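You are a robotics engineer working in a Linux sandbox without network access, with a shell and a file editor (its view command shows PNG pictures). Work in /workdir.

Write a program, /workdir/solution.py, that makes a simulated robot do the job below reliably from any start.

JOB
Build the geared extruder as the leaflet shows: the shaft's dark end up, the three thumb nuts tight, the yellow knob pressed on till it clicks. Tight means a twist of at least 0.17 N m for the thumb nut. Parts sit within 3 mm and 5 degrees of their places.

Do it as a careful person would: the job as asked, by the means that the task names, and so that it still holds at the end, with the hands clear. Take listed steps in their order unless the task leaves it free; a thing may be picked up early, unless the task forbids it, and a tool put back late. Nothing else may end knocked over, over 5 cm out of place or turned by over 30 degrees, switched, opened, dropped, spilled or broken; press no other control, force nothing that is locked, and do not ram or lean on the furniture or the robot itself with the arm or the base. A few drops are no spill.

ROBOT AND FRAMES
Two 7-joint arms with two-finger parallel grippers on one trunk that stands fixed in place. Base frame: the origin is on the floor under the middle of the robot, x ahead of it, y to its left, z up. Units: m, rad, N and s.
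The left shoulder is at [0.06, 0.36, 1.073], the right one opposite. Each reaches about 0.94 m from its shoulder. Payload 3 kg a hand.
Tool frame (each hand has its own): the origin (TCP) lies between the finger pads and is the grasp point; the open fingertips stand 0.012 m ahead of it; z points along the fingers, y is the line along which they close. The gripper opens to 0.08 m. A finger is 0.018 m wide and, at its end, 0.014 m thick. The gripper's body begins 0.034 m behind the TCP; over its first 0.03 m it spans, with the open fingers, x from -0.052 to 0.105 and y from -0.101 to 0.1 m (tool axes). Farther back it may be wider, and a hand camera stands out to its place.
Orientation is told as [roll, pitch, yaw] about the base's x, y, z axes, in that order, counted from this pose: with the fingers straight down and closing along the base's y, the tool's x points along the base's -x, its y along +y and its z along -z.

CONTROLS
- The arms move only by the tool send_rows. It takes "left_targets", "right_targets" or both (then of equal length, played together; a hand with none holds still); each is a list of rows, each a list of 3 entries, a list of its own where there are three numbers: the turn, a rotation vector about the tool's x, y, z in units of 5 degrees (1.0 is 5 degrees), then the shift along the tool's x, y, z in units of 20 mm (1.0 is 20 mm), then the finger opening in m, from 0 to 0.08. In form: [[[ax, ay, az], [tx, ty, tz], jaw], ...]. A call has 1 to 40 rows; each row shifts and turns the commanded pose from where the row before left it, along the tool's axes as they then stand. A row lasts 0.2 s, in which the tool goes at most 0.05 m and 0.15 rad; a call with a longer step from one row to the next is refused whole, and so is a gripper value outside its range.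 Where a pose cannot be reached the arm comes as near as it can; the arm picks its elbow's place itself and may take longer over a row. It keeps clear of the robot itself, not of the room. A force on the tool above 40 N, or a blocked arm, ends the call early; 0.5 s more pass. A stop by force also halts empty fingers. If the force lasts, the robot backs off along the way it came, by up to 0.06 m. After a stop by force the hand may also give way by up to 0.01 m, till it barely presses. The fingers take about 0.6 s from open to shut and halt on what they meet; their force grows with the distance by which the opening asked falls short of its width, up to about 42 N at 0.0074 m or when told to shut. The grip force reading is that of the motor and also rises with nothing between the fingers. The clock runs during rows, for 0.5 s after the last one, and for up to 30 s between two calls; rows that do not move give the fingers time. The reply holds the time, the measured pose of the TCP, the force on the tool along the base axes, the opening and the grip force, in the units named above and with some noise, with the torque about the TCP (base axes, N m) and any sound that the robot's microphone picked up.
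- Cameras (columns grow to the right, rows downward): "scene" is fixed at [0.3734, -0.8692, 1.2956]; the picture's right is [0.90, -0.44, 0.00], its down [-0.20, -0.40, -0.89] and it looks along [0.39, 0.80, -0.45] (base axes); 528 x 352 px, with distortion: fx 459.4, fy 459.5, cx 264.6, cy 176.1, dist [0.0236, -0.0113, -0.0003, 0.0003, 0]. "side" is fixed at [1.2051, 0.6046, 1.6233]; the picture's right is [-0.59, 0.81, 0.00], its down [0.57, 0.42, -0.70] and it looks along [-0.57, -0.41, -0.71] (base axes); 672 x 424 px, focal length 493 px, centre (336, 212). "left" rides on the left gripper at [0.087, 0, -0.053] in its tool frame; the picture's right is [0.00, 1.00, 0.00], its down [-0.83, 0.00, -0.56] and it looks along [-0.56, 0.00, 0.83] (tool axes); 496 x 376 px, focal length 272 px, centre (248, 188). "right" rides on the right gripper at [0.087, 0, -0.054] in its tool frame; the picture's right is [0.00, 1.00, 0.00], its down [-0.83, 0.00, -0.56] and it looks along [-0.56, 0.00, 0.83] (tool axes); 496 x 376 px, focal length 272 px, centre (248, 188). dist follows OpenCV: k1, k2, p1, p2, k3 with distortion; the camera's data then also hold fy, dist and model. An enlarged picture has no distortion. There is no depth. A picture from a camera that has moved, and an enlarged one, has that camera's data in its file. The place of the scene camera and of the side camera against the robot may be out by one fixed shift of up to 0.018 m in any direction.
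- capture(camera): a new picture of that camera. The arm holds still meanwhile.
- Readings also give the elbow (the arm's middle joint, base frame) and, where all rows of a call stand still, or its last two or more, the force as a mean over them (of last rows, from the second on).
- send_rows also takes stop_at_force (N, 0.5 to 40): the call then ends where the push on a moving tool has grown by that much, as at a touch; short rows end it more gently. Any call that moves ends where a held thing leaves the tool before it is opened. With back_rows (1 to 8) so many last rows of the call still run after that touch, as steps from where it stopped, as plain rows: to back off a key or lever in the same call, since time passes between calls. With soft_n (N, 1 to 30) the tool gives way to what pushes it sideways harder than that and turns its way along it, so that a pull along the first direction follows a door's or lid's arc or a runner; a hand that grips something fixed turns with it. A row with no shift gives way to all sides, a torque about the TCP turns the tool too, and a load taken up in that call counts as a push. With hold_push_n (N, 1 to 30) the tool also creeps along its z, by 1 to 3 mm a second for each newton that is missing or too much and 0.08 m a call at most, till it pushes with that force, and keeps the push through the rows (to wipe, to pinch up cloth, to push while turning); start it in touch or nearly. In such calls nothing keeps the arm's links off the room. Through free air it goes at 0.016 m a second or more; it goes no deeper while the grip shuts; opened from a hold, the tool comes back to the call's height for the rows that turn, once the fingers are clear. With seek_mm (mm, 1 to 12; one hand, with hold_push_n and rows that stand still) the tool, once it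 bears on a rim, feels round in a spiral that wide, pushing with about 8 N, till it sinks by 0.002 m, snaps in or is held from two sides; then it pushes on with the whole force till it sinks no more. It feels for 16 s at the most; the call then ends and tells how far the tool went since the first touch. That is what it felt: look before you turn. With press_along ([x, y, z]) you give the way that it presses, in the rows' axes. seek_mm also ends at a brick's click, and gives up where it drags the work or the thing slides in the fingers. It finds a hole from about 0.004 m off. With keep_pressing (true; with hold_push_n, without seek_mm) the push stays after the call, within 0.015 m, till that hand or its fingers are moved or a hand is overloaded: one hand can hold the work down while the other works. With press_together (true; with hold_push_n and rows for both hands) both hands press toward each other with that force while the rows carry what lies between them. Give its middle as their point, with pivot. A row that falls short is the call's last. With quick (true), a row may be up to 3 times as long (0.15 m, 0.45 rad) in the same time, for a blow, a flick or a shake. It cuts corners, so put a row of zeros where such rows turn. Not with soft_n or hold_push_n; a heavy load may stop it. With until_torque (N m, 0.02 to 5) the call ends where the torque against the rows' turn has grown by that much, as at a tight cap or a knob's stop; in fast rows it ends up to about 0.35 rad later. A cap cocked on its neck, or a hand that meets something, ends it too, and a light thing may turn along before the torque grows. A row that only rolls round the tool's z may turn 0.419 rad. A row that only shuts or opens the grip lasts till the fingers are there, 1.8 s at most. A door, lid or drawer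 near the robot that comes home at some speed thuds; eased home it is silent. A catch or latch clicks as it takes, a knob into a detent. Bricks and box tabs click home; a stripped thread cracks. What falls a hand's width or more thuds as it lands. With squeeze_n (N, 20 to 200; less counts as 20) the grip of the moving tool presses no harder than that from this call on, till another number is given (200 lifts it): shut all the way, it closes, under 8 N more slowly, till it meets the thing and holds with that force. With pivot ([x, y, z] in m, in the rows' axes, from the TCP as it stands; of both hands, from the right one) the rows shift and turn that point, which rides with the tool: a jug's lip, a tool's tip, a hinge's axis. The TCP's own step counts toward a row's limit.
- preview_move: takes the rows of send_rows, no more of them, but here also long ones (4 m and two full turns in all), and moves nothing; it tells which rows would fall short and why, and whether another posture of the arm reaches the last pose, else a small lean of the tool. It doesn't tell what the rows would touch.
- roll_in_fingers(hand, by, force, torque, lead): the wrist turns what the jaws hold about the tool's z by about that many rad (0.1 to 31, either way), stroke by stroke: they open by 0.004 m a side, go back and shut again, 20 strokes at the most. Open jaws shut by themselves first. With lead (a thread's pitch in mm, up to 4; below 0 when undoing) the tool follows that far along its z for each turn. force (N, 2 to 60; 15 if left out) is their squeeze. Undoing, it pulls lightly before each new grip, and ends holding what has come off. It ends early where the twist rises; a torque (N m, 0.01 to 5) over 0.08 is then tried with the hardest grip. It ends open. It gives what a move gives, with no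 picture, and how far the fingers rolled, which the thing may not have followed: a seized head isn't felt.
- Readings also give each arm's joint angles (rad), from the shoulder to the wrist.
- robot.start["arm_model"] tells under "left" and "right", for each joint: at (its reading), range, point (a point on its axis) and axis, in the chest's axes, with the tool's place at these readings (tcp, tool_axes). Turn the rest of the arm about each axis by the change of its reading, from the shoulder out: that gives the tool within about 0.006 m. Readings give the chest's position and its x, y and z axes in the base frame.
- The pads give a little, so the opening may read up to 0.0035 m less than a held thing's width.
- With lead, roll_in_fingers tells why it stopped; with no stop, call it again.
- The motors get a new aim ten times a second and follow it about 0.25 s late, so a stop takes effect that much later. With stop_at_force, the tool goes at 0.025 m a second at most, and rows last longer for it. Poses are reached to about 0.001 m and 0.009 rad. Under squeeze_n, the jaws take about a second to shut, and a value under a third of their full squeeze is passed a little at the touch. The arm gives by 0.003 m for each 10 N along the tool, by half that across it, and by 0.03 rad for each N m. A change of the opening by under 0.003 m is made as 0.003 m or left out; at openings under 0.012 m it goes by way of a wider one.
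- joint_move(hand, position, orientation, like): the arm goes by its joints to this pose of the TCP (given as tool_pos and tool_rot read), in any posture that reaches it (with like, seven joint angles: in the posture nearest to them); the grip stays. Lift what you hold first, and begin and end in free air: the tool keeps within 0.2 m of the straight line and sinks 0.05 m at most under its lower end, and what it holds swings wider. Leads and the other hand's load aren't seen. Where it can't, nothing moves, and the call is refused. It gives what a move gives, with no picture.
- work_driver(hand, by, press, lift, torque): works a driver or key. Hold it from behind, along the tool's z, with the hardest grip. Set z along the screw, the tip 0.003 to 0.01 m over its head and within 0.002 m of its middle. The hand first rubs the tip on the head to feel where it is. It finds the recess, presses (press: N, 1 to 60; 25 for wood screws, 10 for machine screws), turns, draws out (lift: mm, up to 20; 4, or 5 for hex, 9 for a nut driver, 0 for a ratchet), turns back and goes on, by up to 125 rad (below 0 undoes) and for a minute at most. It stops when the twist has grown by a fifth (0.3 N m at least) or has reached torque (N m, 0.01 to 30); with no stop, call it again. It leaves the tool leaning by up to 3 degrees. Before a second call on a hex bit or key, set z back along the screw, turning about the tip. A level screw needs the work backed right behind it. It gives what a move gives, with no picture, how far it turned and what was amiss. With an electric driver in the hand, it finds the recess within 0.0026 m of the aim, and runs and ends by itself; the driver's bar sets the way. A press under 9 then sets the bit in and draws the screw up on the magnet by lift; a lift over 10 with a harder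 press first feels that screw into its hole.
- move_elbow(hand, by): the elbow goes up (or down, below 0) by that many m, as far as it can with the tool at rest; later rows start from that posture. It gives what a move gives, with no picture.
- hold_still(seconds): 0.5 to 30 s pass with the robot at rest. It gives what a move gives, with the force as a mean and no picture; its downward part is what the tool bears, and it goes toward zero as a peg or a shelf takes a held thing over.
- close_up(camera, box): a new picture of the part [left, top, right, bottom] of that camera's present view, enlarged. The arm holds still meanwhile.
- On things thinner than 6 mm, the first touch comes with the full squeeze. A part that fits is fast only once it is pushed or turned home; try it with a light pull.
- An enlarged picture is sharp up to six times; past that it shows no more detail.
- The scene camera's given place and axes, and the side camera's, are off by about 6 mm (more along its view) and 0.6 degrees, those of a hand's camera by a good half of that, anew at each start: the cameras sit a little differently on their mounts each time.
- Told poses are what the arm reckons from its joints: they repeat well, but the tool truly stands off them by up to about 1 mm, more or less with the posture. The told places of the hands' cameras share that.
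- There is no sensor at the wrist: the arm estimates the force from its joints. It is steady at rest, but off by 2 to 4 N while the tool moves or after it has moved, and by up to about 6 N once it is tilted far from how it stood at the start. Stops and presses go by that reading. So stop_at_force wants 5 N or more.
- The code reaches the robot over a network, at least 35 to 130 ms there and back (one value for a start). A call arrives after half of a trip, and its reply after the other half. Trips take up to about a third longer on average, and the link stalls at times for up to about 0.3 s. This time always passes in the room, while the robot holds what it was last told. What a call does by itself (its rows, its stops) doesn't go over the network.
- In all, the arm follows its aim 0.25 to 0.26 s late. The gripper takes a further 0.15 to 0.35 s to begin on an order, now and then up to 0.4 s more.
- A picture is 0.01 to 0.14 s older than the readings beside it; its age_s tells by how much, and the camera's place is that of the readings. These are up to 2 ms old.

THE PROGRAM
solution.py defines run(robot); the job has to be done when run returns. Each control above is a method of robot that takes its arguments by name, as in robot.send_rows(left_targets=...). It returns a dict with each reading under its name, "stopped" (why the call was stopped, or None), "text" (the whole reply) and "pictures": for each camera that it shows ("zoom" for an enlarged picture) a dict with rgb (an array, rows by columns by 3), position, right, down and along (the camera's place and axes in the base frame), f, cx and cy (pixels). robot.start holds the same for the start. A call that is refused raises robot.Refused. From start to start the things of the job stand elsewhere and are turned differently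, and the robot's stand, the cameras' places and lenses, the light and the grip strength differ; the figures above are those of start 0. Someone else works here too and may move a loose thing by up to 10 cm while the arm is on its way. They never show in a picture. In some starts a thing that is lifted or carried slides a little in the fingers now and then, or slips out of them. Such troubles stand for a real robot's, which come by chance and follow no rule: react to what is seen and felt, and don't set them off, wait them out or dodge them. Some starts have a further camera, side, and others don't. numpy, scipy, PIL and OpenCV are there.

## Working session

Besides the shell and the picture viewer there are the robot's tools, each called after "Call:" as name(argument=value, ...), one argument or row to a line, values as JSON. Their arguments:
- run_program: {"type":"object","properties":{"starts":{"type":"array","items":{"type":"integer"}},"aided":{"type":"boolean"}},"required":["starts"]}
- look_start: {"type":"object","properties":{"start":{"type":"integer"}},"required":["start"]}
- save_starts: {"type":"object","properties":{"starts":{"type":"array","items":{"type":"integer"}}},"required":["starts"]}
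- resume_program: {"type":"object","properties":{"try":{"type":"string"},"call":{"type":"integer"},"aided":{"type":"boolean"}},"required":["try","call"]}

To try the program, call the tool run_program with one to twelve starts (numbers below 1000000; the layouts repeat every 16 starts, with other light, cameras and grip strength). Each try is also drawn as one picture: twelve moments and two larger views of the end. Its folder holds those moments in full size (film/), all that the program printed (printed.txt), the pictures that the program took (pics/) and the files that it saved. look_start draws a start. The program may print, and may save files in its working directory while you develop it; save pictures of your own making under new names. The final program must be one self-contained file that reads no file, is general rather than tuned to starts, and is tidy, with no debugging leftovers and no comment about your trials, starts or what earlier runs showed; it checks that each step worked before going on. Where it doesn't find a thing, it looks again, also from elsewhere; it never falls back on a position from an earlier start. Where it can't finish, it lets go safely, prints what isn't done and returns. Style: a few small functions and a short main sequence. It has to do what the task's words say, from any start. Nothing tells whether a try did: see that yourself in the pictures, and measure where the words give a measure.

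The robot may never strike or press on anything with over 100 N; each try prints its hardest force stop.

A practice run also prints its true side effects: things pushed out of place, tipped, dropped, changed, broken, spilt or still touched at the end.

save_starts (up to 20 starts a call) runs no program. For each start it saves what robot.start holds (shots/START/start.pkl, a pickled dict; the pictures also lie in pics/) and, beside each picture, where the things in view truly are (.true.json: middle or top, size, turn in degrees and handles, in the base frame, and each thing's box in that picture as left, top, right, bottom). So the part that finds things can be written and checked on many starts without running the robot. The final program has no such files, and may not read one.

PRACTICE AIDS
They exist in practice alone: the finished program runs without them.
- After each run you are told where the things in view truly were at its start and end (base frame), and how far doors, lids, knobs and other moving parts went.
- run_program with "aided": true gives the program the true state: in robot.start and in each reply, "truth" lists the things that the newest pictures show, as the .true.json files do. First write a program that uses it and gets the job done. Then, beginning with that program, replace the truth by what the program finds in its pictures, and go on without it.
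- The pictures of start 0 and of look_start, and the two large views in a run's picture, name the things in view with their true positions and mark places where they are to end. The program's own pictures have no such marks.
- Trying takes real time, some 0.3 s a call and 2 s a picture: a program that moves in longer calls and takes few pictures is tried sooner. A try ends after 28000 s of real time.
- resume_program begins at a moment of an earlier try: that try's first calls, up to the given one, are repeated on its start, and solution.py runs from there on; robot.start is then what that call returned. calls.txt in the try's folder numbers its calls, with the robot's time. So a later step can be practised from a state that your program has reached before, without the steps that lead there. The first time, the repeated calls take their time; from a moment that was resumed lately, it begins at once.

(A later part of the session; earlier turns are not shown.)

Call:
run_program(
  starts=[0,1,2,4,7,8,9,10,12,13,14,15],
)

```text
start 0: the program ran to its end; ended at 835 s after 399 calls; force stops 1, the hardest at 42 N; side effects: none; picture: runs/041_start0/film.png
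truly, at the start (base frame, m): sealed bearing middle [0.745, 0.125, 0.758], turned -90.0 degrees; sealed bearing middle [0.745, 0.185, 0.758], turned -90.0 degrees; sealed bearing middle [0.745, 0.245, 0.758], turned -90.0 degrees; drive shaft middle [0.745, 0.305, 0.78], turned -90.0 degrees; large gear middle [0.815, 0.242, 0.76], turned -76.0 degrees; pinion middle [0.707, 0.194, 0.758], turned 47.0 degrees; brass drive roller middle [0.804, 0.343, 0.754], turned 28.0 degrees; nylon sleeve middle [0.855, 0.295, 0.759], turned -90.0 degrees; idler bridge middle [0.811, 0.099, 0.767], turned 77.0 degrees; long spacer middle [0.728, -0.172, 0.767], turned -161.0 degrees; bearing cover middle [0.835, -0.224, 0.763], turned -90.0 degrees; thumb nut middle [0.679, -0.359, 0.747], turned -39.0 degrees; thumb nut middle [0.815, -0.346, 0.756], turned 158.0 degrees; thumb nut middle [0.934, -0.41, 0.747], turned -14.0 degrees; feed knob middle [0.681, -0.118, 0.751], turned 52.0 degrees; extruder base middle [0.795, 0.004, 0.8], turned -90.0 degrees
truly, at the end (base frame, m): sealed bearing middle [0.795, -0.015, 0.795], turned -113.0 degrees; sealed bearing middle [0.745, 0.185, 0.758], turned -90.0 degrees; sealed bearing middle [0.745, 0.245, 0.758], turned -90.0 degrees; drive shaft middle [0.795, -0.015, 0.823], turned 19.0 degrees; large gear middle [0.795, -0.015, 0.807], turned 167.0 degrees; pinion middle [0.795, 0.02, 0.808], turned 141.0 degrees; brass drive roller middle [0.801, 0.109, 0.772], turned 149.0 degrees; nylon sleeve middle [0.855, 0.295, 0.759], turned -90.0 degrees; idler bridge middle [0.811, 0.1, 0.767], turned 77.0 degrees; long spacer middle [0.728, -0.172, 0.767], turned -161.0 degrees; bearing cover middle [0.835, -0.224, 0.763], turned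 -90.0 degrees; thumb nut middle [0.679, -0.359, 0.747], turned -39.0 degrees; thumb nut middle [0.815, -0.346, 0.756], turned 158.0 degrees; thumb nut middle [0.934, -0.41, 0.747], turned -14.0 degrees; feed knob middle [0.681, -0.118, 0.751], turned 51.0 degrees

start 1: the program ran to its end; ended at 1252 s after 708 calls; force stops 1, the hardest at 41 N; side effects: none; picture: runs/041_start1/film.png
truly, at the start (base frame, m): sealed bearing middle [0.745, 0.025, 0.758], turned -90.0 degrees; sealed bearing middle [0.745, 0.085, 0.758], turned -90.0 degrees; sealed bearing middle [0.745, 0.145, 0.758], turned -90.0 degrees; drive shaft middle [0.745, 0.205, 0.78], turned -90.0 degrees; large gear middle [0.845, 0.13, 0.76], turned -141.0 degrees; pinion middle [0.715, -0.016, 0.758], turned -158.0 degrees; brass drive roller middle [0.658, 0.186, 0.746], turned 81.0 degrees; nylon sleeve middle [0.855, 0.195, 0.759], turned -90.0 degrees; idler bridge middle [0.668, -0.242, 0.752], turned 0.0 degrees; long spacer middle [0.704, -0.071, 0.767], turned 148.0 degrees; bearing cover middle [0.835, -0.324, 0.763], turned -90.0 degrees; thumb nut middle [0.747, -0.5, 0.747], turned -145.0 degrees; thumb nut middle [0.918, -0.392, 0.756], turned -128.0 degrees; thumb nut middle [0.656, -0.392, 0.747], turned -95.0 degrees; feed knob middle [0.693, -0.142, 0.757], turned -79.0 degrees
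truly, at the end (base frame, m): sealed bearing middle [0.796, -0.115, 0.795], turned 14.0 degrees; sealed bearing middle [0.745, 0.085, 0.758], turned -90.0 degrees; sealed bearing middle [0.745, 0.145, 0.758], turned -90.0 degrees; drive shaft middle [0.796, -0.116, 0.823], turned -3.0 degrees; large gear middle [0.796, -0.115, 0.807], turned 146.0 degrees; pinion middle [0.796, -0.081, 0.808], turned -120.0 degrees; brass drive roller middle [0.796, -0.115, 0.82], turned 57.0 degrees; nylon sleeve middle [0.887, 0.006, 0.753], turned -14.0 degrees; idler bridge middle [0.668, -0.242, 0.752], turned 0.0 degrees; long spacer middle [0.704, -0.071, 0.767], turned 148.0 degrees; bearing cover middle [0.835, -0.324, 0.763], turned -90.0 degrees; thumb nut middle [0.747, -0.5, 0.747], turned -145.0 degrees; thumb nut middle [0.918, -0.392, 0.756], turned -129.0 degrees; thumb nut middle [0.656, -0.392, 0.747], turned -95.0 degrees; feed knob middle [0.693, -0.142, 0.757], turned -79.0 degrees

start 2: the program ran to its end; ended at 1041 s after 523 calls; force stops 1, the hardest at 42 N; side effects: none; picture: runs/041_start2/film.png
truly, at the start (base frame, m): sealed bearing middle [0.745, 0.025, 0.758], turned -90.0 degrees; sealed bearing middle [0.745, 0.085, 0.758], turned -90.0 degrees; sealed bearing middle [0.745, 0.145, 0.758], turned -90.0 degrees; drive shaft middle [0.745, 0.205, 0.78], turned -90.0 degrees; large gear middle [0.819, 0.072, 0.76], turned 116.0 degrees; pinion middle [0.702, 0.139, 0.758], turned -37.0 degrees; brass drive roller middle [0.655, 0.21, 0.746], turned -24.0 degrees; nylon sleeve middle [0.855, 0.195, 0.759], turned -90.0 degrees; idler bridge middle [0.681, -0.28, 0.756], turned -99.0 degrees; long spacer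 middle [0.7, -0.246, 0.767], turned -114.0 degrees; bearing cover middle [0.835, -0.324, 0.763], turned -90.0 degrees; thumb nut middle [0.85, -0.49, 0.747], turned -2.0 degrees; thumb nut middle [0.731, -0.496, 0.747], turned -137.0 degrees; thumb nut middle [0.895, -0.414, 0.756], turned 14.0 degrees; feed knob middle [0.764, -0.335, 0.757], turned -15.0 degrees; extruder base middle [0.795, -0.096, 0.8], turned -90.0 degrees
truly, at the end (base frame, m): sealed bearing middle [0.795, -0.115, 0.795], turned -60.0 degrees; sealed bearing middle [0.745, 0.085, 0.758], turned -90.0 degrees; sealed bearing middle [0.745, 0.145, 0.758], turned -90.0 degrees; drive shaft middle [0.804, -0.029, 0.753], turned 136.0 degrees; large gear middle [0.819, 0.072, 0.76], turned 116.0 degrees; pinion middle [0.702, 0.139, 0.758], turned -37.0 degrees; brass drive roller middle [0.655, 0.21, 0.746], turned -24.0 degrees; nylon sleeve middle [0.855, 0.195, 0.759], turned -90.0 degrees; idler bridge middle [0.681, -0.28, 0.756], turned -99.0 degrees; long spacer middle [0.7, -0.246, 0.767], turned -115.0 degrees; bearing cover middle [0.835, -0.324, 0.763], turned -90.0 degrees; thumb nut middle [0.85, -0.49, 0.747], turned -2.0 degrees; thumb nut middle [0.731, -0.496, 0.747], turned -137.0 degrees; thumb nut middle [0.895, -0.414, 0.756], turned 14.0 degrees; feed knob middle [0.764, -0.335, 0.757], turned -15.0 degrees

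start 4: the program ran to its end; ended at 1830 s after 970 calls; force stops 1, the hardest at 42 N; side effects: none; picture: runs/041_start4/film.png
truly, at the start (base frame, m): sealed bearing middle [0.745, 0.025, 0.758], turned -90.0 degrees; sealed bearing middle [0.745, 0.085, 0.758], turned -90.0 degrees; sealed bearing middle [0.745, 0.145, 0.758], turned -90.0 degrees; drive shaft middle [0.745, 0.205, 0.78], turned -90.0 degrees; large gear middle [0.68, 0.02, 0.755], turned 19.0 degrees; pinion middle [0.693, -0.143, 0.758], turned -84.0 degrees; brass drive roller middle [0.801, 0.264, 0.746], turned -123.0 degrees; nylon sleeve middle [0.855, 0.195, 0.759], turned -90.0 degrees; idler bridge middle [0.785, -0.22, 0.767], turned -90.0 degrees; long spacer middle [0.704, -0.197, 0.767], turned -159.0 degrees; bearing cover middle [0.835, -0.324, 0.763], turned -90.0 degrees; thumb nut middle [0.711, -0.505, 0.747], turned -22.0 degrees; thumb nut middle [0.763, -0.386, 0.756], turned -123.0 degrees; thumb nut middle [0.745, -0.428, 0.756], turned -174.0 degrees; feed knob middle [0.699, -0.323, 0.757], turned 57.0 degrees; extruder base middle [0.795, -0.096, 0.8], turned -90.0 degrees
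truly, at the end (base frame, m): sealed bearing middle [0.793, -0.115, 0.795], turned -9.0 degrees; sealed bearing middle [0.793, -0.135, 0.821], turned -88.0 degrees; sealed bearing middle [0.793, -0.115, 0.841], turned -63.0 degrees; drive shaft middle [0.793, -0.115, 0.823], turned -36.0 degrees; large gear middle [0.793, -0.115, 0.807], turned -157.0 degrees; pinion middle [0.794, -0.08, 0.808], turned -81.0 degrees; brass drive roller middle [0.793, -0.115, 0.82], turned -81.0 degrees; nylon sleeve middle [0.793, -0.115, 0.83], turned -64.0 degrees; idler bridge middle [0.793, -0.132, 0.816], turned -90.0 degrees; long spacer middle [0.794, -0.053, 0.816], turned -177.0 degrees; bearing cover middle [0.793, -0.097, 0.839], turned -91.0 degrees; thumb nut middle [0.794, -0.053, 0.851], turned -179.0 degrees; thumb nut middle [0.821, -0.139, 0.851], turned 57.0 degrees; thumb nut middle [0.765, -0.139, 0.851], turned 91.0 degrees; feed knob middle [0.793, -0.115, 0.855], turned -46.0 degrees

start 7: the program ran to its end; ended at 2669 s after 1390 calls; force stops 28, the hardest at 45 N; side effects: none; picture: runs/041_start7/film.png
truly, at the start (base frame, m): sealed bearing middle [0.745, 0.125, 0.758], turned -90.0 degrees; sealed bearing middle [0.745, 0.185, 0.758], turned -90.0 degrees; sealed bearing middle [0.745, 0.245, 0.758], turned -90.0 degrees; drive shaft middle [0.745, 0.305, 0.78], turned -90.0 degrees; large gear middle [0.82, 0.21, 0.763], turned -90.0 degrees; pinion middle [0.702, -0.047, 0.758], turned 72.0 degrees; brass drive roller middle [0.658, 0.276, 0.746], turned -65.0 degrees; nylon sleeve middle [0.855, 0.295, 0.759], turned -90.0 degrees; idler bridge middle [0.699, -0.248, 0.767], turned -6.0 degrees; long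 spacer middle [0.718, 0.089, 0.767], turned -95.0 degrees; bearing cover middle [0.835, -0.224, 0.763], turned -90.0 degrees; thumb nut middle [0.914, -0.315, 0.756], turned -174.0 degrees; thumb nut middle [0.709, -0.35, 0.756], turned -168.0 degrees; thumb nut middle [0.662, -0.396, 0.747], turned 5.0 degrees; feed knob middle [0.795, -0.134, 0.757], turned 124.0 degrees
truly, at the end (base frame, m): sealed bearing middle [0.797, -0.015, 0.795], turned -41.0 degrees; sealed bearing middle [0.796, -0.035, 0.821], turned 112.0 degrees; sealed bearing middle [0.796, -0.015, 0.847], turned 31.0 degrees; drive shaft middle [0.796, -0.015, 0.823], turned 180.0 degrees; large gear middle [0.797, -0.015, 0.807], turned -48.0 degrees; pinion middle [0.796, 0.02, 0.808], turned 41.0 degrees; brass drive roller middle [0.796, -0.015, 0.82], turned -153.0 degrees; nylon sleeve middle [0.796, -0.015, 0.83], turned -98.0 degrees; idler bridge middle [0.796, -0.032, 0.816], turned -90.0 degrees; long spacer middle [0.796, 0.047, 0.816], turned 179.0 degrees; bearing cover middle [0.797, 0.005, 0.839], turned -90.0 degrees; thumb nut middle [0.915, -0.315, 0.756], turned -174.0 degrees; thumb nut middle [0.71, -0.35, 0.756], turned -168.0 degrees; thumb nut middle [0.662, -0.396, 0.747], turned 5.0 degrees; feed knob middle [0.796, -0.134, 0.757], turned 124.0 degrees

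start 8: the program ran to its end; ended at 227 s after 135 calls; force stops 1, the hardest at 40 N; side effects: none; picture: runs/041_start8/film.png
truly, at the start (base frame, m): sealed bearing middle [0.745, 0.025, 0.758], turned -90.0 degrees; sealed bearing middle [0.745, 0.085, 0.758], turned -90.0 degrees; sealed bearing middle [0.745, 0.145, 0.758], turned -90.0 degrees; drive shaft middle [0.745, 0.205, 0.78], turned -90.0 degrees; large gear middle [0.82, 0.11, 0.763], turned -90.0 degrees; pinion middle [0.765, -0.013, 0.758], turned -134.0 degrees; brass drive roller middle [0.661, 0.215, 0.745], turned 50.0 degrees; nylon sleeve middle [0.855, 0.195, 0.759], turned -90.0 degrees; idler bridge middle [0.785, -0.22, 0.767], turned -90.0 degrees; long spacer middle [0.724, -0.062, 0.767], turned -96.0 degrees; bearing cover middle [0.835, -0.324, 0.763], turned -90.0 degrees; thumb nut middle [0.781, -0.49, 0.747], turned 74.0 degrees; thumb nut middle [0.693, -0.382, 0.756], turned -107.0 degrees; thumb nut middle [0.653, -0.434, 0.747], turned -63.0 degrees; feed knob middle [0.699, -0.335, 0.757], turned -25.0 degrees; extruder base middle [0.795, -0.096, 0.8], turned -90.0 degrees
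truly, at the end (base frame, m): sealed bearing middle [0.745, 0.025, 0.758], turned -90.0 degrees; sealed bearing middle [0.745, 0.085, 0.758], turned -90.0 degrees; sealed bearing middle [0.745, 0.145, 0.758], turned -90.0 degrees; drive shaft middle [0.745, 0.205, 0.78], turned -90.0 degrees; large gear middle [0.82, 0.11, 0.763], turned -90.0 degrees; pinion middle [0.765, -0.013, 0.758], turned -134.0 degrees; brass drive roller middle [0.661, 0.215, 0.745], turned 50.0 degrees; nylon sleeve middle [0.855, 0.195, 0.759], turned -90.0 degrees; idler bridge middle [0.785, -0.22, 0.767], turned -90.0 degrees; long spacer middle [0.724, -0.062, 0.767], turned -96.0 degrees; bearing cover middle [0.835, -0.324, 0.763], turned -90.0 degrees; thumb nut middle [0.781, -0.49, 0.747], turned 74.0 degrees; thumb nut middle [0.693, -0.382, 0.756], turned -107.0 degrees; thumb nut middle [0.653, -0.434, 0.747], turned -63.0 degrees; feed knob middle [0.699, -0.335, 0.757], turned -25.0 degrees; extruder base middle [0.795, -0.096, 0.8], turned -90.0 degrees

start 9: the program ran to its end; ended at 2301 s after 1305 calls; force stops 6, the hardest at 44 N; side effects: none; picture: runs/041_start9/film.png
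truly, at the start (base frame, m): sealed bearing middle [0.745, 0.125, 0.758], turned -90.0 degrees; sealed bearing middle [0.745, 0.185, 0.758], turned -90.0 degrees; sealed bearing middle [0.745, 0.245, 0.758], turned -90.0 degrees; drive shaft middle [0.745, 0.305, 0.78], turned -90.0 degrees; large gear middle [0.82, 0.21, 0.763], turned -90.0 degrees; pinion middle [0.717, 0.064, 0.758], turned 44.0 degrees; brass drive roller middle [0.759, 0.332, 0.754], turned 18.0 degrees; nylon sleeve middle [0.855, 0.295, 0.759], turned -90.0 degrees; idler bridge middle [0.745, -0.134, 0.767], turned -104.0 degrees; long spacer middle [0.745, -0.19, 0.767], turned -90.0 degrees; bearing cover middle [0.835, -0.224, 0.763], turned -90.0 degrees; thumb nut middle [0.881, -0.387, 0.747], turned -109.0 degrees; thumb nut middle [0.753, -0.364, 0.749], turned -179.0 degrees; thumb nut middle [0.935, -0.301, 0.747], turned -86.0 degrees; feed knob middle [0.733, -0.25, 0.757], turned -135.0 degrees; extruder base middle [0.795, 0.004, 0.8], turned -90.0 degrees
truly, at the end (base frame, m): sealed bearing middle [0.795, -0.014, 0.795], turned -43.0 degrees; sealed bearing middle [0.795, -0.033, 0.82], turned 33.0 degrees; sealed bearing middle [0.795, -0.014, 0.841], turned -55.0 degrees; drive shaft middle [0.672, 0.025, 0.749], turned -115.0 degrees; large gear middle [0.793, -0.012, 0.807], turned -103.0 degrees; pinion middle [0.794, 0.022, 0.808], turned 75.0 degrees; brass drive roller middle [0.793, -0.01, 0.82], turned -43.0 degrees; nylon sleeve middle [0.792, -0.008, 0.83], turned -102.0 degrees; idler bridge middle [0.795, -0.03, 0.816], turned -90.0 degrees; long spacer middle [0.794, 0.048, 0.816], turned -180.0 degrees; bearing cover middle [0.794, 0.005, 0.839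], turned -90.0 degrees; thumb nut middle [0.794, 0.048, 0.851], turned -147.0 degrees; thumb nut middle [0.766, -0.038, 0.851], turned 125.0 degrees; thumb nut middle [0.822, -0.038, 0.851], turned -14.0 degrees; feed knob middle [0.795, -0.016, 0.853], turned 136.0 degrees

start 10: the program ran to its end; ended at 2563 s after 1402 calls; force stops 3, the hardest at 43 N; side effects: none; picture: runs/041_start10/film.png
truly, at the start (base frame, m): sealed bearing middle [0.745, 0.075, 0.758], turned -90.0 degrees; sealed bearing middle [0.745, 0.135, 0.758], turned -90.0 degrees; sealed bearing middle [0.745, 0.195, 0.758], turned -90.0 degrees; drive shaft middle [0.745, 0.255, 0.78], turned -90.0 degrees; large gear middle [0.695, -0.046, 0.757], turned 84.0 degrees; pinion middle [0.8, 0.142, 0.758], turned 72.0 degrees; brass drive roller middle [0.706, 0.258, 0.754], turned -112.0 degrees; nylon sleeve middle [0.855, 0.245, 0.759], turned -90.0 degrees; idler bridge middle [0.692, -0.164, 0.767], turned -8.0 degrees; long spacer middle [0.774, -0.243, 0.767], turned 71.0 degrees; bearing cover middle [0.835, -0.274, 0.763], turned -90.0 degrees; thumb nut middle [0.793, -0.437, 0.747], turned -127.0 degrees; thumb nut middle [0.866, -0.413, 0.749], turned -102.0 degrees; thumb nut middle [0.725, -0.356, 0.756], turned 118.0 degrees; feed knob middle [0.77, -0.302, 0.757], turned -93.0 degrees
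truly, at the end (base frame, m): sealed bearing middle [0.796, -0.064, 0.795], turned -9.0 degrees; sealed bearing middle [0.796, -0.085, 0.82], turned -156.0 degrees; sealed bearing middle [0.796, -0.064, 0.841], turned 55.0 degrees; drive shaft middle [0.796, -0.064, 0.823], turned 26.0 degrees; large gear middle [0.796, -0.064, 0.807], turned 135.0 degrees; pinion middle [0.795, -0.029, 0.808], turned 75.0 degrees; brass drive roller middle [0.796, -0.064, 0.82], turned 66.0 degrees; nylon sleeve middle [0.796, -0.064, 0.83], turned -146.0 degrees; idler bridge middle [0.796, -0.082, 0.816], turned -90.0 degrees; long spacer middle [0.796, -0.003, 0.816], turned 153.0 degrees; bearing cover middle [0.796, -0.046, 0.839], turned -90.0 degrees; thumb nut middle [0.796, -0.002, 0.851], turned 147.0 degrees; thumb nut middle [0.768, -0.088, 0.851], turned -93.0 degrees; thumb nut middle [0.824, -0.088, 0.851], turned 25.0 degrees; feed knob middle [0.823, -0.122, 0.757], turned -91.0 degrees

start 12: the program ran to its end; ended at 801 s after 367 calls; force stops 1, the hardest at 42 N; side effects: extruder pinion on the floor; picture: runs/041_start12/film.png
truly, at the start (base frame, m): sealed bearing middle [0.745, 0.125, 0.758], turned -90.0 degrees; sealed bearing middle [0.745, 0.185, 0.758], turned -90.0 degrees; sealed bearing middle [0.745, 0.245, 0.758], turned -90.0 degrees; drive shaft middle [0.745, 0.305, 0.78], turned -90.0 degrees; large gear middle [0.696, 0.004, 0.757], turned -76.0 degrees; pinion middle [0.663, 0.157, 0.749], turned 86.0 degrees; brass drive roller middle [0.8, 0.331, 0.754], turned -120.0 degrees; nylon sleeve middle [0.855, 0.295, 0.759], turned -90.0 degrees; idler bridge middle [0.74, -0.244, 0.767], turned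 93.0 degrees; long spacer middle [0.825, -0.127, 0.767], turned -108.0 degrees; bearing cover middle [0.835, -0.224, 0.763], turned -90.0 degrees; thumb nut middle [0.845, -0.393, 0.747], turned 61.0 degrees; thumb nut middle [0.668, -0.293, 0.747], turned -149.0 degrees; thumb nut middle [0.91, -0.28, 0.756], turned 51.0 degrees; feed knob middle [0.712, -0.149, 0.757], turned 75.0 degrees; extruder base middle [0.795, 0.004, 0.8], turned -90.0 degrees
truly, at the end (base frame, m): sealed bearing middle [0.795, -0.015, 0.795], turned -44.0 degrees; sealed bearing middle [0.745, 0.185, 0.758], turned -90.0 degrees; sealed bearing middle [0.745, 0.245, 0.758], turned -90.0 degrees; drive shaft middle [0.795, -0.015, 0.823], turned 40.0 degrees; large gear middle [0.795, -0.015, 0.807], turned -17.0 degrees; pinion middle [0.482, -0.47, 0.009], turned -142.0 degrees; brass drive roller middle [0.8, 0.331, 0.754], turned -120.0 degrees; nylon sleeve middle [0.855, 0.295, 0.759], turned -90.0 degrees; idler bridge middle [0.74, -0.244, 0.767], turned 93.0 degrees; long spacer middle [0.825, -0.127, 0.767], turned -108.0 degrees; bearing cover middle [0.835, -0.224, 0.763], turned -90.0 degrees; thumb nut middle [0.845, -0.393, 0.747], turned 61.0 degrees; thumb nut middle [0.668, -0.293, 0.747], turned -149.0 degrees; thumb nut middle [0.91, -0.28, 0.756], turned 51.0 degrees; feed knob middle [0.712, -0.149, 0.757], turned 75.0 degrees

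start 13: the program ran to its end; ended at 2839 s after 1208 calls; force stops 1, the hardest at 42 N; side effects: none; picture: runs/041_start13/film.png
truly, at the start (base frame, m): sealed bearing middle [0.745, 0.175, 0.758], turned -90.0 degrees; sealed bearing middle [0.745, 0.235, 0.758], turned -90.0 degrees; sealed bearing middle [0.745, 0.295, 0.758], turned -90.0 degrees; drive shaft middle [0.745, 0.355, 0.78], turned -90.0 degrees; large gear middle [0.825, 0.22, 0.757], turned -166.0 degrees; pinion middle [0.658, 0.04, 0.749], turned -114.0 degrees; brass drive roller middle [0.656, 0.308, 0.746], turned -36.0 degrees; nylon sleeve middle [0.855, 0.345, 0.759], turned -90.0 degrees; idler bridge middle [0.698, -0.033, 0.767], turned -170.0 degrees; long spacer middle [0.701, -0.149, 0.767], turned -69.0 degrees; bearing cover middle [0.835, -0.174, 0.763], turned -90.0 degrees; thumb nut middle [0.923, -0.318, 0.75], turned 11.0 degrees; thumb nut middle [0.763, -0.258, 0.756], turned -160.0 degrees; thumb nut middle [0.929, -0.255, 0.749], turned -30.0 degrees; feed knob middle [0.704, -0.21, 0.757], turned 12.0 degrees; extruder base middle [0.795, 0.054, 0.8], turned -90.0 degrees
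truly, at the end (base frame, m): sealed bearing middle [0.794, 0.035, 0.795], turned -60.0 degrees; sealed bearing middle [0.644, 0.235, 0.743], turned 34.0 degrees; sealed bearing middle [0.644, 0.156, 0.744], turned 180.0 degrees; drive shaft middle [0.795, 0.035, 0.823], turned -175.0 degrees; large gear middle [0.795, 0.035, 0.807], turned -131.0 degrees; pinion middle [0.795, 0.07, 0.808], turned -127.0 degrees; brass drive roller middle [0.795, 0.035, 0.82], turned 92.0 degrees; nylon sleeve middle [0.795, 0.035, 0.83], turned -130.0 degrees; idler bridge middle [0.795, 0.018, 0.816], turned -91.0 degrees; long spacer middle [0.795, 0.098, 0.816], turned -105.0 degrees; bearing cover middle [0.834, -0.174, 0.763], turned -90.0 degrees; thumb nut middle [0.923, -0.318, 0.75], turned 11.0 degrees; thumb nut middle [0.763, -0.258, 0.756], turned -160.0 degrees; thumb nut middle [0.929, -0.255, 0.749], turned -30.0 degrees; feed knob middle [0.704, -0.21, 0.757], turned 12.0 degrees

start 14: the program ran to its end; ended at 1348 s after 705 calls; force stops 1, the hardest at 41 N; side effects: extruder sleeve on the floor; picture: runs/041_start14/film.png
truly, at the start (base frame, m): sealed bearing middle [0.745, 0.125, 0.758], turned -90.0 degrees; sealed bearing middle [0.745, 0.185, 0.758], turned -90.0 degrees; sealed bearing middle [0.745, 0.245, 0.758], turned -90.0 degrees; drive shaft middle [0.745, 0.305, 0.78], turned -90.0 degrees; large gear middle [0.807, 0.172, 0.757], turned -172.0 degrees; pinion middle [0.692, 0.01, 0.758], turned -38.0 degrees; brass drive roller middle [0.855, 0.396, 0.746], turned -30.0 degrees; nylon sleeve middle [0.855, 0.295, 0.759], turned -90.0 degrees; idler bridge middle [0.785, -0.12, 0.767], turned -90.0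 degrees; long spacer middle [0.762, -0.165, 0.767], turned -30.0 degrees; bearing cover middle [0.835, -0.224, 0.763], turned -90.0 degrees; thumb nut middle [0.707, -0.351, 0.756], turned 162.0 degrees; thumb nut middle [0.656, -0.293, 0.747], turned -118.0 degrees; thumb nut middle [0.927, -0.378, 0.747], turned -26.0 degrees; feed knob middle [0.673, -0.069, 0.751], turned 165.0 degrees
truly, at the end (base frame, m): sealed bearing middle [0.795, -0.015, 0.796], turned -38.0 degrees; sealed bearing middle [0.745, 0.185, 0.758], turned -90.0 degrees; sealed bearing middle [0.745, 0.245, 0.758], turned -90.0 degrees; drive shaft middle [0.795, -0.015, 0.823], turned 27.0 degrees; large gear middle [0.795, -0.015, 0.807], turned -100.0 degrees; pinion middle [0.795, 0.02, 0.808], turned -55.0 degrees; brass drive roller middle [0.795, -0.015, 0.821], turned -61.0 degrees; nylon sleeve middle [-0.046, 0.643, 0.006], turned 179.0 degrees; idler bridge middle [0.785, -0.12, 0.767], turned -90.0 degrees; long spacer middle [0.762, -0.165, 0.767], turned -31.0 degrees; bearing cover middle [0.835, -0.224, 0.763], turned -90.0 degrees; thumb nut middle [0.707, -0.351, 0.756], turned 162.0 degrees; thumb nut middle [0.656, -0.293, 0.747], turned -118.0 degrees; thumb nut middle [0.927, -0.378, 0.747], turned -26.0 degrees; feed knob middle [0.673, -0.069, 0.751], turned 165.0 degrees

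start 15: the program ran to its end; ended at 2319 s after 1297 calls; force stops 29, the hardest at 44 N; side effects: none; picture: runs/041_start15/film.png
truly, at the start (base frame, m): sealed bearing middle [0.745, 0.025, 0.758], turned -90.0 degrees; sealed bearing middle [0.745, 0.085, 0.758], turned -90.0 degrees; sealed bearing middle [0.745, 0.145, 0.758], turned -90.0 degrees; drive shaft middle [0.745, 0.205, 0.78], turned -90.0 degrees; large gear middle [0.691, -0.114, 0.757], turned -29.0 degrees; pinion middle [0.694, 0.008, 0.758], turned -115.0 degrees; brass drive roller middle [0.759, 0.313, 0.746], turned 65.0 degrees; nylon sleeve middle [0.855, 0.195, 0.759], turned -90.0 degrees; idler bridge middle [0.698, -0.338, 0.767], turned 10.0 degrees; long spacer middle [0.67, -0.215, 0.746], turned 94.0 degrees; bearing cover middle [0.835, -0.324, 0.763], turned -90.0 degrees; thumb nut middle [0.795, -0.447, 0.756], turned 178.0 degrees; thumb nut middle [0.703, -0.464, 0.749], turned 85.0 degrees; thumb nut middle [0.656, -0.441, 0.747], turned -114.0 degrees; feed knob middle [0.754, -0.282, 0.758], turned 55.0 degrees; extruder base middle [0.795, -0.096, 0.8], turned -90.0 degrees
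truly, at the end (base frame, m): sealed bearing middle [0.796, -0.115, 0.795], turned 29.0 degrees; sealed bearing middle [0.797, -0.134, 0.821], turned 113.0 degrees; sealed bearing middle [0.795, -0.115, 0.847], turned 30.0 degrees; drive shaft middle [0.796, -0.115, 0.823], turned -5.0 degrees; large gear middle [0.796, -0.115, 0.807], turned 21.0 degrees; pinion middle [0.796, -0.08, 0.808], turned -82.0 degrees; brass drive roller middle [0.796, -0.115, 0.82], turned 157.0 degrees; nylon sleeve middle [0.796, -0.115, 0.83], turned -55.0 degrees; idler bridge middle [0.797, -0.131, 0.816], turned -90.0 degrees; long spacer middle [0.797, -0.052, 0.816], turned -88.0 degrees; bearing cover middle [0.796, -0.096, 0.839], turned -90.0 degrees; thumb nut middle [0.796, -0.447, 0.756], turned 178.0 degrees; thumb nut middle [0.704, -0.464, 0.749], turned 84.0 degrees; thumb nut middle [0.656, -0.441, 0.747], turned -114.0 degrees; feed knob middle [0.755, -0.282, 0.758], turned 56.0 degrees
```

```bash
cd /workdir/runs; for s in 0 1 2 4 7 8 9 10 12 13 14 15; do echo "== $s"; grep "^The \|FAILED\|ALL DONE\|SABOTAGE\|Error\|Trouble\|OUT OF" 041_start$s/log.txt | grep -v "on purpose\|raise Trouble" | cut -c1-130 | uniq -c; done; tail -20 041_start8/log.txt | cut -c1-200
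```

```text
== 0
      1 SABOTAGE brass roller [-93.   7. 102.]
      1 FAILED Traceback (most recent call last):
      1 bench.Trouble: the brass roller is not in sight
== 1
      1 SABOTAGE nylon sleeve [ -4.  -5. 100.]
      7 The nylon sleeve: no way to take it.
      1 FAILED Traceback (most recent call last):
      1 bench.Trouble: the nylon sleeve could not be mounted
== 2
      1 SABOTAGE shaft [-127.  -46.  130.]
      3 The shaft: no way to take it.
      1 FAILED Traceback (most recent call last):
      1 bench.Trouble: the shaft is not in sight
== 4
      1 SABOTAGE idler bridge [ 24. -83. 116.]
      1 SABOTAGE bearing [-68. -45. 101.]
      1 SABOTAGE thumb nut [102.  -7. 103.]
      1 SABOTAGE thumb nut [392. -75. -17.]
      1 ALL DONE
== 7
      1 SABOTAGE bearing [-201. -101.   51.]
      1 SABOTAGE cover [-27. -57. 100.]
      8 The bearing: it stands 6 mm proud.
      1 FAILED Traceback (most recent call last):
      1 bench.Trouble: the bearing could not be mounted
== 8
      1 FAILED           ~~~~~~~~~~~^^^^^^^^^^^^^^
      1 bench.Trouble: stopped in row 5 (right hand): the force on the tool passed its limit at 40 N (the readings are from after the stop
== 9
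      1 The pinion: stopped in row 5 (left hand): the held thing left the tool; the commanded pose is now the measured one.
      1 SABOTAGE brass roller [ -1.  -3. 102.]
      1 SABOTAGE nylon sleeve [ -2.  -3. 100.]
      1 The bearing: it is not in its place.
      1 SABOTAGE thumb nut [ 120. -103.   57.]
      1 SABOTAGE thumb nut [ 35.  -6. 102.]
      1 ALL DONE
== 10
      1 SABOTAGE pinion [  6. -62. 111.]
      1 SABOTAGE cover [-28. -60. 100.]
      1 SABOTAGE thumb nut [ 23. -33. 104.]
      1 SABOTAGE knob [ 70.  22. 103.]
      7 The knob: the fingers cannot get round it.
      1 FAILED Traceback (most recent call last):
      1 bench.Trouble: the knob could not be mounted
== 12
      1 SABOTAGE pinion [-170. -148.   12.]
      1 FAILED Traceback (most recent call last):
      1 bench.Trouble: the pinion is not in sight
== 13
      1 The nylon sleeve: stopped in row 12 (left hand): the held thing left the tool; the commanded pose is now the measured one.
      1 The bearing: stopped in row 5 (left hand): the held thing left the tool; the commanded pose is now the measured one.
      1 The bearing: it does not come to stand upright.
      1 The bearing: stopped in row 4 (left hand): the held thing left the tool; the commanded pose is now the measured one.
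      5 The bearing: it does not come to stand upright.
      1 FAILED Traceback (most recent call last):
      1 bench.Trouble: the bearing could not be mounted
== 14
      1 SABOTAGE shaft [ 60. -49. 135.]
      1 SABOTAGE nylon sleeve [ 49. -41.  99.]
      1 FAILED Traceback (most recent call last):
      1 bench.Trouble: the nylon sleeve is not in sight
== 15
      1 SABOTAGE cover [-29. -62.  98.]
      1 The bearing: stopped in row 35 (right hand): the held thing left the tool; the commanded pose is now the measured one.
      7 The bearing: it stands 6 mm proud.
      1 FAILED Traceback (most recent call last):
      1 bench.Trouble: the bearing could not be mounted
    [call 129 says: right hand out of reach, approached as far as the arm can: row 2 (row 2: joint 4 at its end (1 is at the shoulder); short by 0.055 m and 0.07 rad)]
    [call 130 says: left hand out of reach, approached as far as the arm can: row 3 (row 3: the arm would meet the other arm; short by 0.046 m and 0.0 rad)]
    [call 132 says: right hand out of reach, approached as far as the arm can: row 2 (row 2: joint 4 at its end (1 is at the shoulder); short by 0.055 m and 0.07 rad)]
    [call 133 stopped: stopped in row 5 (right hand): the force on the tool passed its limit at 40 N (the readings are from after the stop) (hand on the other arm)]
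FAILED           ~~~~~~~~~~~^^^^^^^^^^^^^^
  File "/workdir/dev/sight.py", line 127, in views_round
    return [bench.view(overhead(bench, *stand, max(bench.base.T[2, 3] + .12, thing.middle[2] + .13), arm), thing.extent(.016))
                       ~~~~~~~~^^^^^^^^^^^^^^^^^^^^^^^^^^^^^^^^^^^^^^^^^^^^^^^^^^^^^^^^^^^^^^^^^^^^^^^^^^
  File "/workdir/dev/sight.py", line 12, in overhead
    bench.travel(arm, pose((x, y, z), .14 * Y) @ FINGERS_DOWN, .08)
    ~~~~~~~~~~~~^^^^^^^^^^^^^^^^^^^^^^^^^^^^^^^^^^^^^^^^^^^^^^^^^^^
  File "/workdir/dev/bench.py", line 107, in travel
    self.fly(arm, goal, jaw)
    ~~~~~~~~^^^^^^^^^^^^^^^^
  File "/workdir/dev/bench.py", line 91, in fly
    raise Trouble(stopped)
bench.Trouble: stopped in row 5 (right hand): the force on the tool passed its limit at 40 N (the readings are from after the stop) (hand on the other arm); the commanded pose is now the measured one

    [call 135 says: right hand out of reach, approached as far as the arm can: row 2 (row 2: joint 4 at its end (1 is at the shoulder); short by 0.056 m and 0.07 rad)]
10:28:37 99.586737082
```

```bash
cd /workdir/dev; grep "^    v0\|call" ../runs/041_start8/log.txt | cut -c1-170 | tail -22; tail -14 ../runs/041_start8/calls.txt | cut -c1-200; echo; ./lg 041_start13 "checkpoint 8 " | head -40; grep costs ../runs/041_start13/log.txt | tail -5
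```

```text
    v013_cover score 0.93 like 0.00 weight 333 at [ 834.9 -323.9  764.1] tilt 0.0 low 19.6
    v014_gear score 0.79 like 0.00 weight 374 at [820.7 111.2 762.5] tilt 0.0 low 14.5
    v015_bridge score 0.83 like 0.00 weight 349 at [ 785.4 -219.9  767.5] tilt 0.0 low 9.2
    v016_knob score 0.90 like 0.00 weight 97 at [ 699.3 -334.9  757.7] tilt 0.0 low 10.8
    v017_bearing score 0.87 like 0.00 weight 185 at [745.2 146.  758.7] tilt 0.0 low 15.4
    v018_bearing score 0.91 like 0.00 weight 196 at [745.2  86.1 758.4] tilt 0.0 low 15.2
    v019_bearing score 0.86 like 0.00 weight 182 at [745.4  26.1 758.3] tilt 0.0 low 15.0
    v020_nut score 0.85 like 0.00 weight 109 at [ 781.2 -490.2  747.5] tilt 0.0 low 2.2
    v021_nut score 0.87 like 0.00 weight 109 at [ 693.  -382.   756.5] tilt 0.0 low 11.2
    v022_nut score 0.84 like 0.00 weight 100 at [ 653.1 -433.6  747.3] tilt 0.0 low 2.0
    [call 118 says: right hand out of reach, approached as far as the arm can: row 3 (row 3: joint 4 at its end (1 is at the shoulder); short by 0.041 m and 0.0 rad)]
    v023_pinion score 0.88 like 0.00 weight 141 at [765.  -12.9 758.8] tilt 0.0 low 9.8
    [call 120 says: right hand out of reach, approached as far as the arm can: row 2 (row 2: joint 4 at its end (1 is at the shoulder); short by 0.056 m and 0.07 rad)]
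    [call 123 says: right hand out of reach, approached as far as the arm can: row 2 (row 2: joint 4 at its end (1 is at the shoulder); short by 0.056 m and 0.07 rad)]
    [call 126 says: right hand out of reach, approached as far as the arm can: row 2 (row 2: joint 4 at its end (1 is at the shoulder); short by 0.056 m and 0.07 rad)]
    v024_roller score 0.88 like 0.00 weight 74 at [661.6 215.8 745.4] tilt 0.0 low 1.4
    [call 129 says: right hand out of reach, approached as far as the arm can: row 2 (row 2: joint 4 at its end (1 is at the shoulder); short by 0.055 m and 0.07 rad)]
    [call 130 says: left hand out of reach, approached as far as the arm can: row 3 (row 3: the arm would meet the other arm; short by 0.046 m and 0.0 rad)]
    [call 132 says: right hand out of reach, approached as far as the arm can: row 2 (row 2: joint 4 at its end (1 is at the shoulder); short by 0.055 m and 0.07 rad)]
    [call 133 stopped: stopped in row 5 (right hand): the force on the tool passed its limit at 40 N (the readings are from after the stop) (hand on the other arm)]
    [call 135 says: right hand out of reach, approached as far as the arm can: row 2 (row 2: joint 4 at its end (1 is at the shoulder); short by 0.056 m and 0.07 rad)]
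122 205.7 s close_up
123 206.7 s send_rows
124 208.7 s send_rows
125 208.7 s close_up
126 209.7 s send_rows
127 211.7 s send_rows
128 211.7 s close_up
129 218.7 s send_rows
130 219.8 s send_rows
131 219.9 s close_up
132 220.9 s send_rows
133 223.2 s send_rows
134 225.9 s send_rows
135 226.9 s send_rows

== checkpoint 8 call 447 t 799
bearing staging left cost 2.7 g 2.0 tilt 0>0 lean 0>0 w22 tcp [0. 0. 15.2] z -58.4 closing 46 post [0.62, -0.0, 0.71, 1.2] [0.52, 0.0, 0.47, -2.15] ca
 f082_bearing score 0.67 moved [-0.64 -0.15 0.14] tilt 0.2
 set down [0.2 -0.3 0.7] [-0.1 -0.1 -0.1] F [0.6, -0.2, 2.8] w 0.0206 g29 c459
bearing staging left cost 3.0 g 2.0 tilt 0>0 lean 0>0 w22 tcp [0. 0. 15.2] z -58.4 closing 46 post [0.52, -0.0, 0.47, -1.5] [0.52, 0.0, 0.47, -2.15] c
 f083_bearing score 0.64 moved [0.08 -0.37 -0.62] tilt 0.4
 set down [0.1 0.3 -0. ] [-0.3 0.1 -0.3] F [-0.1, -0.5, 4.3] w 0.0206 g29 c471
bearing staging left cost 3.2 g 2.0 tilt 0>0 lean 0>0 w22 tcp [0. 0. 15.2] z -58.4 closing 46 post [0.52, -0.01, 0.47, -1.9] [0.52, 0.0, 0.47, -2.15] 
 f084_bearing score 0.64 moved [0.24 0.11 -0.04] tilt 0.4
 set down [0.1 0.5 0.1] [0. -0.2 -0.1] F [-1.1, -1.4, 3.5] w 0.0204 g29 c483
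bearing staging left cost 3.2 g 2.0 tilt 0>0 lean 0>0 w22 tcp [0. 0. 15.2] z -58.4 closing 46 post [0.52, 0.0, 0.46, -0.58] [0.52, 0.0, 0.47, -2.15] c
 f085_bearing score 0.65 moved [0.2 -0.4 -0.04] tilt 0.3
 set down [-0.1 -0.1 0.2] [-0.1 0.2 -0.2] F [0.0, -1.4, 2.8] w 0.0204 g29 c495
bearing staging left cost 3.1 g 2.0 tilt 0>0 lean 0>0 w22 tcp [0. 0. 15.2] z -58.4 closing 46 post [0.52, -0.0, 0.47, -2.42] [0.52, 0.0, 0.47, -2.15] 
 f086_bearing score 0.60 moved [-0. -0.4 -0.88] tilt 0.3
 [call 506 stopped: stopped in row 5 (left hand): the held thing left the tool]
The bearing: stopped in row 5 (left hand): the held thing left the tool; the commanded pose is now the measured one.
 v088_bearing score 0.00 weight -0 at [634.5 234.1 738.4] tilt 1.2 low -5.1
 v090_bearing score 0.79 weight 120 at [633.3 256.3 744. ] tilt 0.0 low 0.7
bearing staging left cost 2.6 g 2.0 tilt 0>0 lean 0>0 w22 tcp [0. 0. 15.2] z -58.4 closing -134 post [0.61, -0.0, 0.69, -2.8] [0.54, 0.0, 0.51, 1.11] 
 f091_bearing score 0.63 moved [0.18 -0.2 0.35] tilt 0.2
 set down [0.6 -0.4 0.3] [0. 0.2 -0.1] F [0.3, -0.8, 3.8] w 0.0204 g29 c561
bearing staging left cost 3.0 g 2.0 tilt 0>0 lean 0>0 w22 tcp [0. 0. 15.2] z -58.4 closing -134 post [0.54, -0.0, 0.51, -2.43] [0.54, 0.0, 0.51, 1.11]
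 f092_bearing score 0.44 moved [0.57 0.14 -1.37] tilt 0.3
 set down [0.6 -0.1 -0.5] [-0.1 -0.1 -0.3] F [0.6, -1.8, 1.5] w 0.0204 g29 c574
bearing staging left cost 3.3 g 2.0 tilt 0>0 lean 0>0 w22 tcp [0. 0. 15.2] z -58.4 closing -134 post [0.54, -0.0, 0.5, -1.39] [0.54, 0.0, 0.51, 1.11] 
 f093_bearing score 0.56 moved [0.84 0.36 0.45] tilt 0.3
 set down [0.6 -0.5 -0.3] [-0.1 0.1 0.2] F [1.4, -1.1, 2.0] w 0.0206 g29 c586
bearing staging left cost 3.2 g 2.0 tilt 0>0 lean 0>0 w22 tcp [0. 0. 15.2] z -58.4 closing -134 post [0.54, -0.01, 0.51, 1.11] [0.54, 0.0, 0.51, 1.11]
 f094_bearing score 0.59 moved [0.55 0.4 0.64] tilt 0.2
 set down [0.4 -0.1 0.2] [0.2 -0.1 0.1] F [1.9, -1.6, 2.9] w 0.0206 g29 c598
bearing staging left cost 3.0 g 2.0 tilt 0>0 lean 0>0 w22 tcp [0. 0. 15.2] z -58.4 closing -134 post [0.54, 0.01, 0.51, -1.24] [0.54, 0.0, 0.51, 1.11]
 f095_bearing score 0.61 moved [0.5 0.41 0.21] tilt 0.2
 set down [0.8 0.5 0.6] [-0.1 -0.1 0.2] F [0.3, -0.7, 4.0] w 0.0204 g28 c610
bearing staging left cost 2.9 g 2.0 tilt 0>0 lean 0>0 w22 tcp [0. 0. 15.2] z -58.4 closing -134 post [0.54, -0.0, 0.51, -1.38] [0.54, 0.0, 0.51, 1.11]
 f096_bearing score 0.52 moved [0.73 0.2 -0.53] tilt 0.3
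 set down [0.2 -0.1 0.1] [-0.1 -0.2 -0.3] F [-0.6, -1.4, 1.7] w 0.0204 g29 c622
The bearing: it does not come to stand upright.
 v098_bearing score 0.88 weight 146 at [644.1 165.4 744.1] tilt 0.0 low 0.8
bearing staging left cost 2.9 g 2.0 tilt 0>0 lean 0>0 w22 tcp [0. 0. 15.2] z -58.4 closing -134 post [0.54, -0.0, 0.51, 1.09] [0.54, 0.0, 0.51, 1.11] 
   costs [None, None, 3.3]
   costs [None, None, 3.1]
   costs [None, None, 3.0]
   costs [None, None, 3.4]
   costs [None, None, 3.3]
```

```bash
cd /workdir/dev; ./lg 041_start9 "checkpoint 10 " | head -44; ./lg 041_start9 "checkpoint 14 " | head -14
```

```text
== checkpoint 10 call 631 t 1121
bearing direct left cost 7.4 g 5.0 tilt 0>0 lean 22>22 w22 tcp [-2.9 0. 18.5] z 43.6 closing -0 post [0.68, -0.24, 1.25, 0.52] [0.68, 0.29, 0.66, -2.4
 f110_bearing score 0.71 moved [-0.24 0.17 1.17] tilt 0.1
 f112_shaft score 0.76 moved [-0.02 0. -0.02] tilt 0.2
 f113_bearing score 0.59 moved [0.1 -0.31 -0.13] tilt 0.3
 in hand [0.04 0.31 0.16] [0.59 0. -1.46]
 lean [0.12 0.23 0. ] drop 4.0
 lined 7 [0.1 0.1 0.1] [-0.1 0.2 -0.3] F [-0.5, 0.0, 0.5] w 0.0209 g26 c647
 slid [0.6 0.1 1.7] [-0.1 0.1 -0.2] F [0.9, 0.1, 4.2] w 0.0209 g25 c648
 feel [-0.9 -0.6 -0.3] [-0.1 -0.1 -0. ] F [1.1, -0.1, 7.6] w 0.0209 g26 c649
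 feel [1.7 0.5 -0.5] [-0.1 0. -0. ] F [0.1, -0.7, 4.9] w 0.0209 g26 c650
 feel [-1.7 -0.3 -0.7] [-0. 0. 0.] F [1.2, -0.2, 4.7] w 0.0209 g26 c651
 feel [1.4 -1.2 -1. ] [-0. 0. 0.] F [-0.1, 0.1, 6.3] w 0.0209 g25 c652
 shoved [-0.2 0.3 10.1] [0. 0. 0.] F [0.6, -0.3, 3.1] w 0.0206 g26 c654
 f115_bearing score 0.32 moved [-0.49 1.2 10.35] tilt 6.4
 seated at [-1.19 -0.5 10.35]
The bearing: it is not in its place.
 [call 663 says: left (row 4: the arm is stretched; short by 0.021 m and 0.0 rad)]
 [call 670 says: right (row 4: the arm is stretched; short by 0.011 m and 0.0 rad)]
 v117_bearing score 0.91 weight 182 at [793.9 -13.7 854.1] tilt 24.4 low 106.9
bearing direct right cost 7.2 g 4.9 tilt 24>0 lean 8>16 w22 tcp [4.1 0. 18. ] z 43.6 closing -112 post [0.69, -0.1, 0.96, -2.61] [0.69, 0.26, 0.87, -0
 f118_bearing score 0.72 moved [-0.58 0.29 0.14] tilt 23.6
 [call 682 says: heard: thud]
 f119_base score 0.58 moved [-0.09 0.35 -0.5 ] tilt 0.9
 f120_shaft score 0.15 moved [-0. -0. 0.] tilt 1.4
 f121_bearing score 0.56 moved [-0.1 0.12 0.16] tilt 0.3
 in hand [-0.12 0.14 -0.13] [-0.08 0.05 -0.39]
 lean [0.12 0.23 0. ] drop 4.0
 lined 5 [-0.1 0.1 0.1] [0. 0.2 -0. ] F [-0.3, 1.5, -0.1] w 0.0206 g25 c690
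 slid [-0. 0.3 -0.7] [0. 0.2 -0. ] F [-2.3, 0.6, -0.5] w 0.0206 g26 c691
 shoved [-0.3 -0.6 3. ] [0. 0. -0.] F [-0.7, 1.0, 1.3] w 0.0206 g26 c693
 f122_base score 0.51 moved [0.05 -0.48 -0.32] tilt 0.3
 f123_bearing score 0.73 moved [0.19 -0.58 0.11] tilt 0.5
 seated at [0.58 0.19 0.11]
== checkpoint 11 call 699 t 1258
thumb nut staging right cost 5.3 g 1.6 tilt 0>0 lean 36>36 w23 tcp [2.2 0.6 19.7] z -58.1 closing -120 post [0.71, -0.41, 0.38, -2.54] [0.63, -0.4, 1.
 f124_nut score 0.56 moved [0.5 0.54 0.51] tilt 0.5
 set down [0.5 0.2 0.7] [-0.1 -0.2 -0.3] F [-0.1, 0.7, 1.9] w 0.0223 g26 c709
thumb nut direct right cost 1.9 g 1.1 tilt 0>0 lean 16>16 w23 tcp [-3.3 -0.9 18.8] z 51.6 closing -135 post [0.57, 0.25, 0.82, -2.6] [0.69, 0.16, 0.8,
 f125_nut score 0.53 moved [-0.29 0.37 -1.38] tilt 0.1
SABOTAGE thumb nut [120. -103. 57.]
The thumb nut: dropped on purpose.
 [call 725 says: left (row 4: the arm is stretched; short by 0.011 m and 0.0 rad)]
 v127_nut score 0.00 weight -6 at [700.1 -124.3 749.6] tilt 170.5 low 0.8
== checkpoint 14 call 1212 t 2144
knob direct right cost 2.8 g 1.6 tilt 0>0 lean 12>12 w25 tcp [-2.4 -1. 24. ] z 48.5 closing -158 post [0.61, 0.28, 0.8, -2.06] [0.68, -0.02, 0.83, 0.0
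 f226_knob score 0.69 moved [-0.9 1.71 -0.08] tilt 0.1
 f228_shaft score 0.27 moved [-0.01 -0.01 0.01] tilt 2.0
 f229_knob score 0.56 moved [0.05 0.11 0.06] tilt 0.2
 in hand [-0.1 0.09 -0.04] [0.21 -0.21 0.43]
 lean [0.13 0.23 0. ] drop -0.0
 lined 7 [0.2 -0.1 0.4] [-0. -0.3 -0.2] F [-1.8, 2.5, 0.3] w 0.0245 g26 c1228
 slid [-0.1 -0. -0.3] [0.3 0.2 0.3] F [-0.4, 0.7, -0.6] w 0.0245 g26 c1229
 shoved [-2.5 -0.7 -2.9] [-0. -0. 0.] F [-0.7, 2.0, 2.4] w 0.0245 g26 c1231
 f231_knob score 0.78 moved [-2.53 -1.05 -1.92] tilt 0.2
 seated at [1.07 -2.52 -1.93]
 push right cost 1.6 pitch -7 roll -0.1 stretch 0.706
 f233_knob score 0.75 moved [-0.1 -0.22 -0.02] tilt 0.5
```

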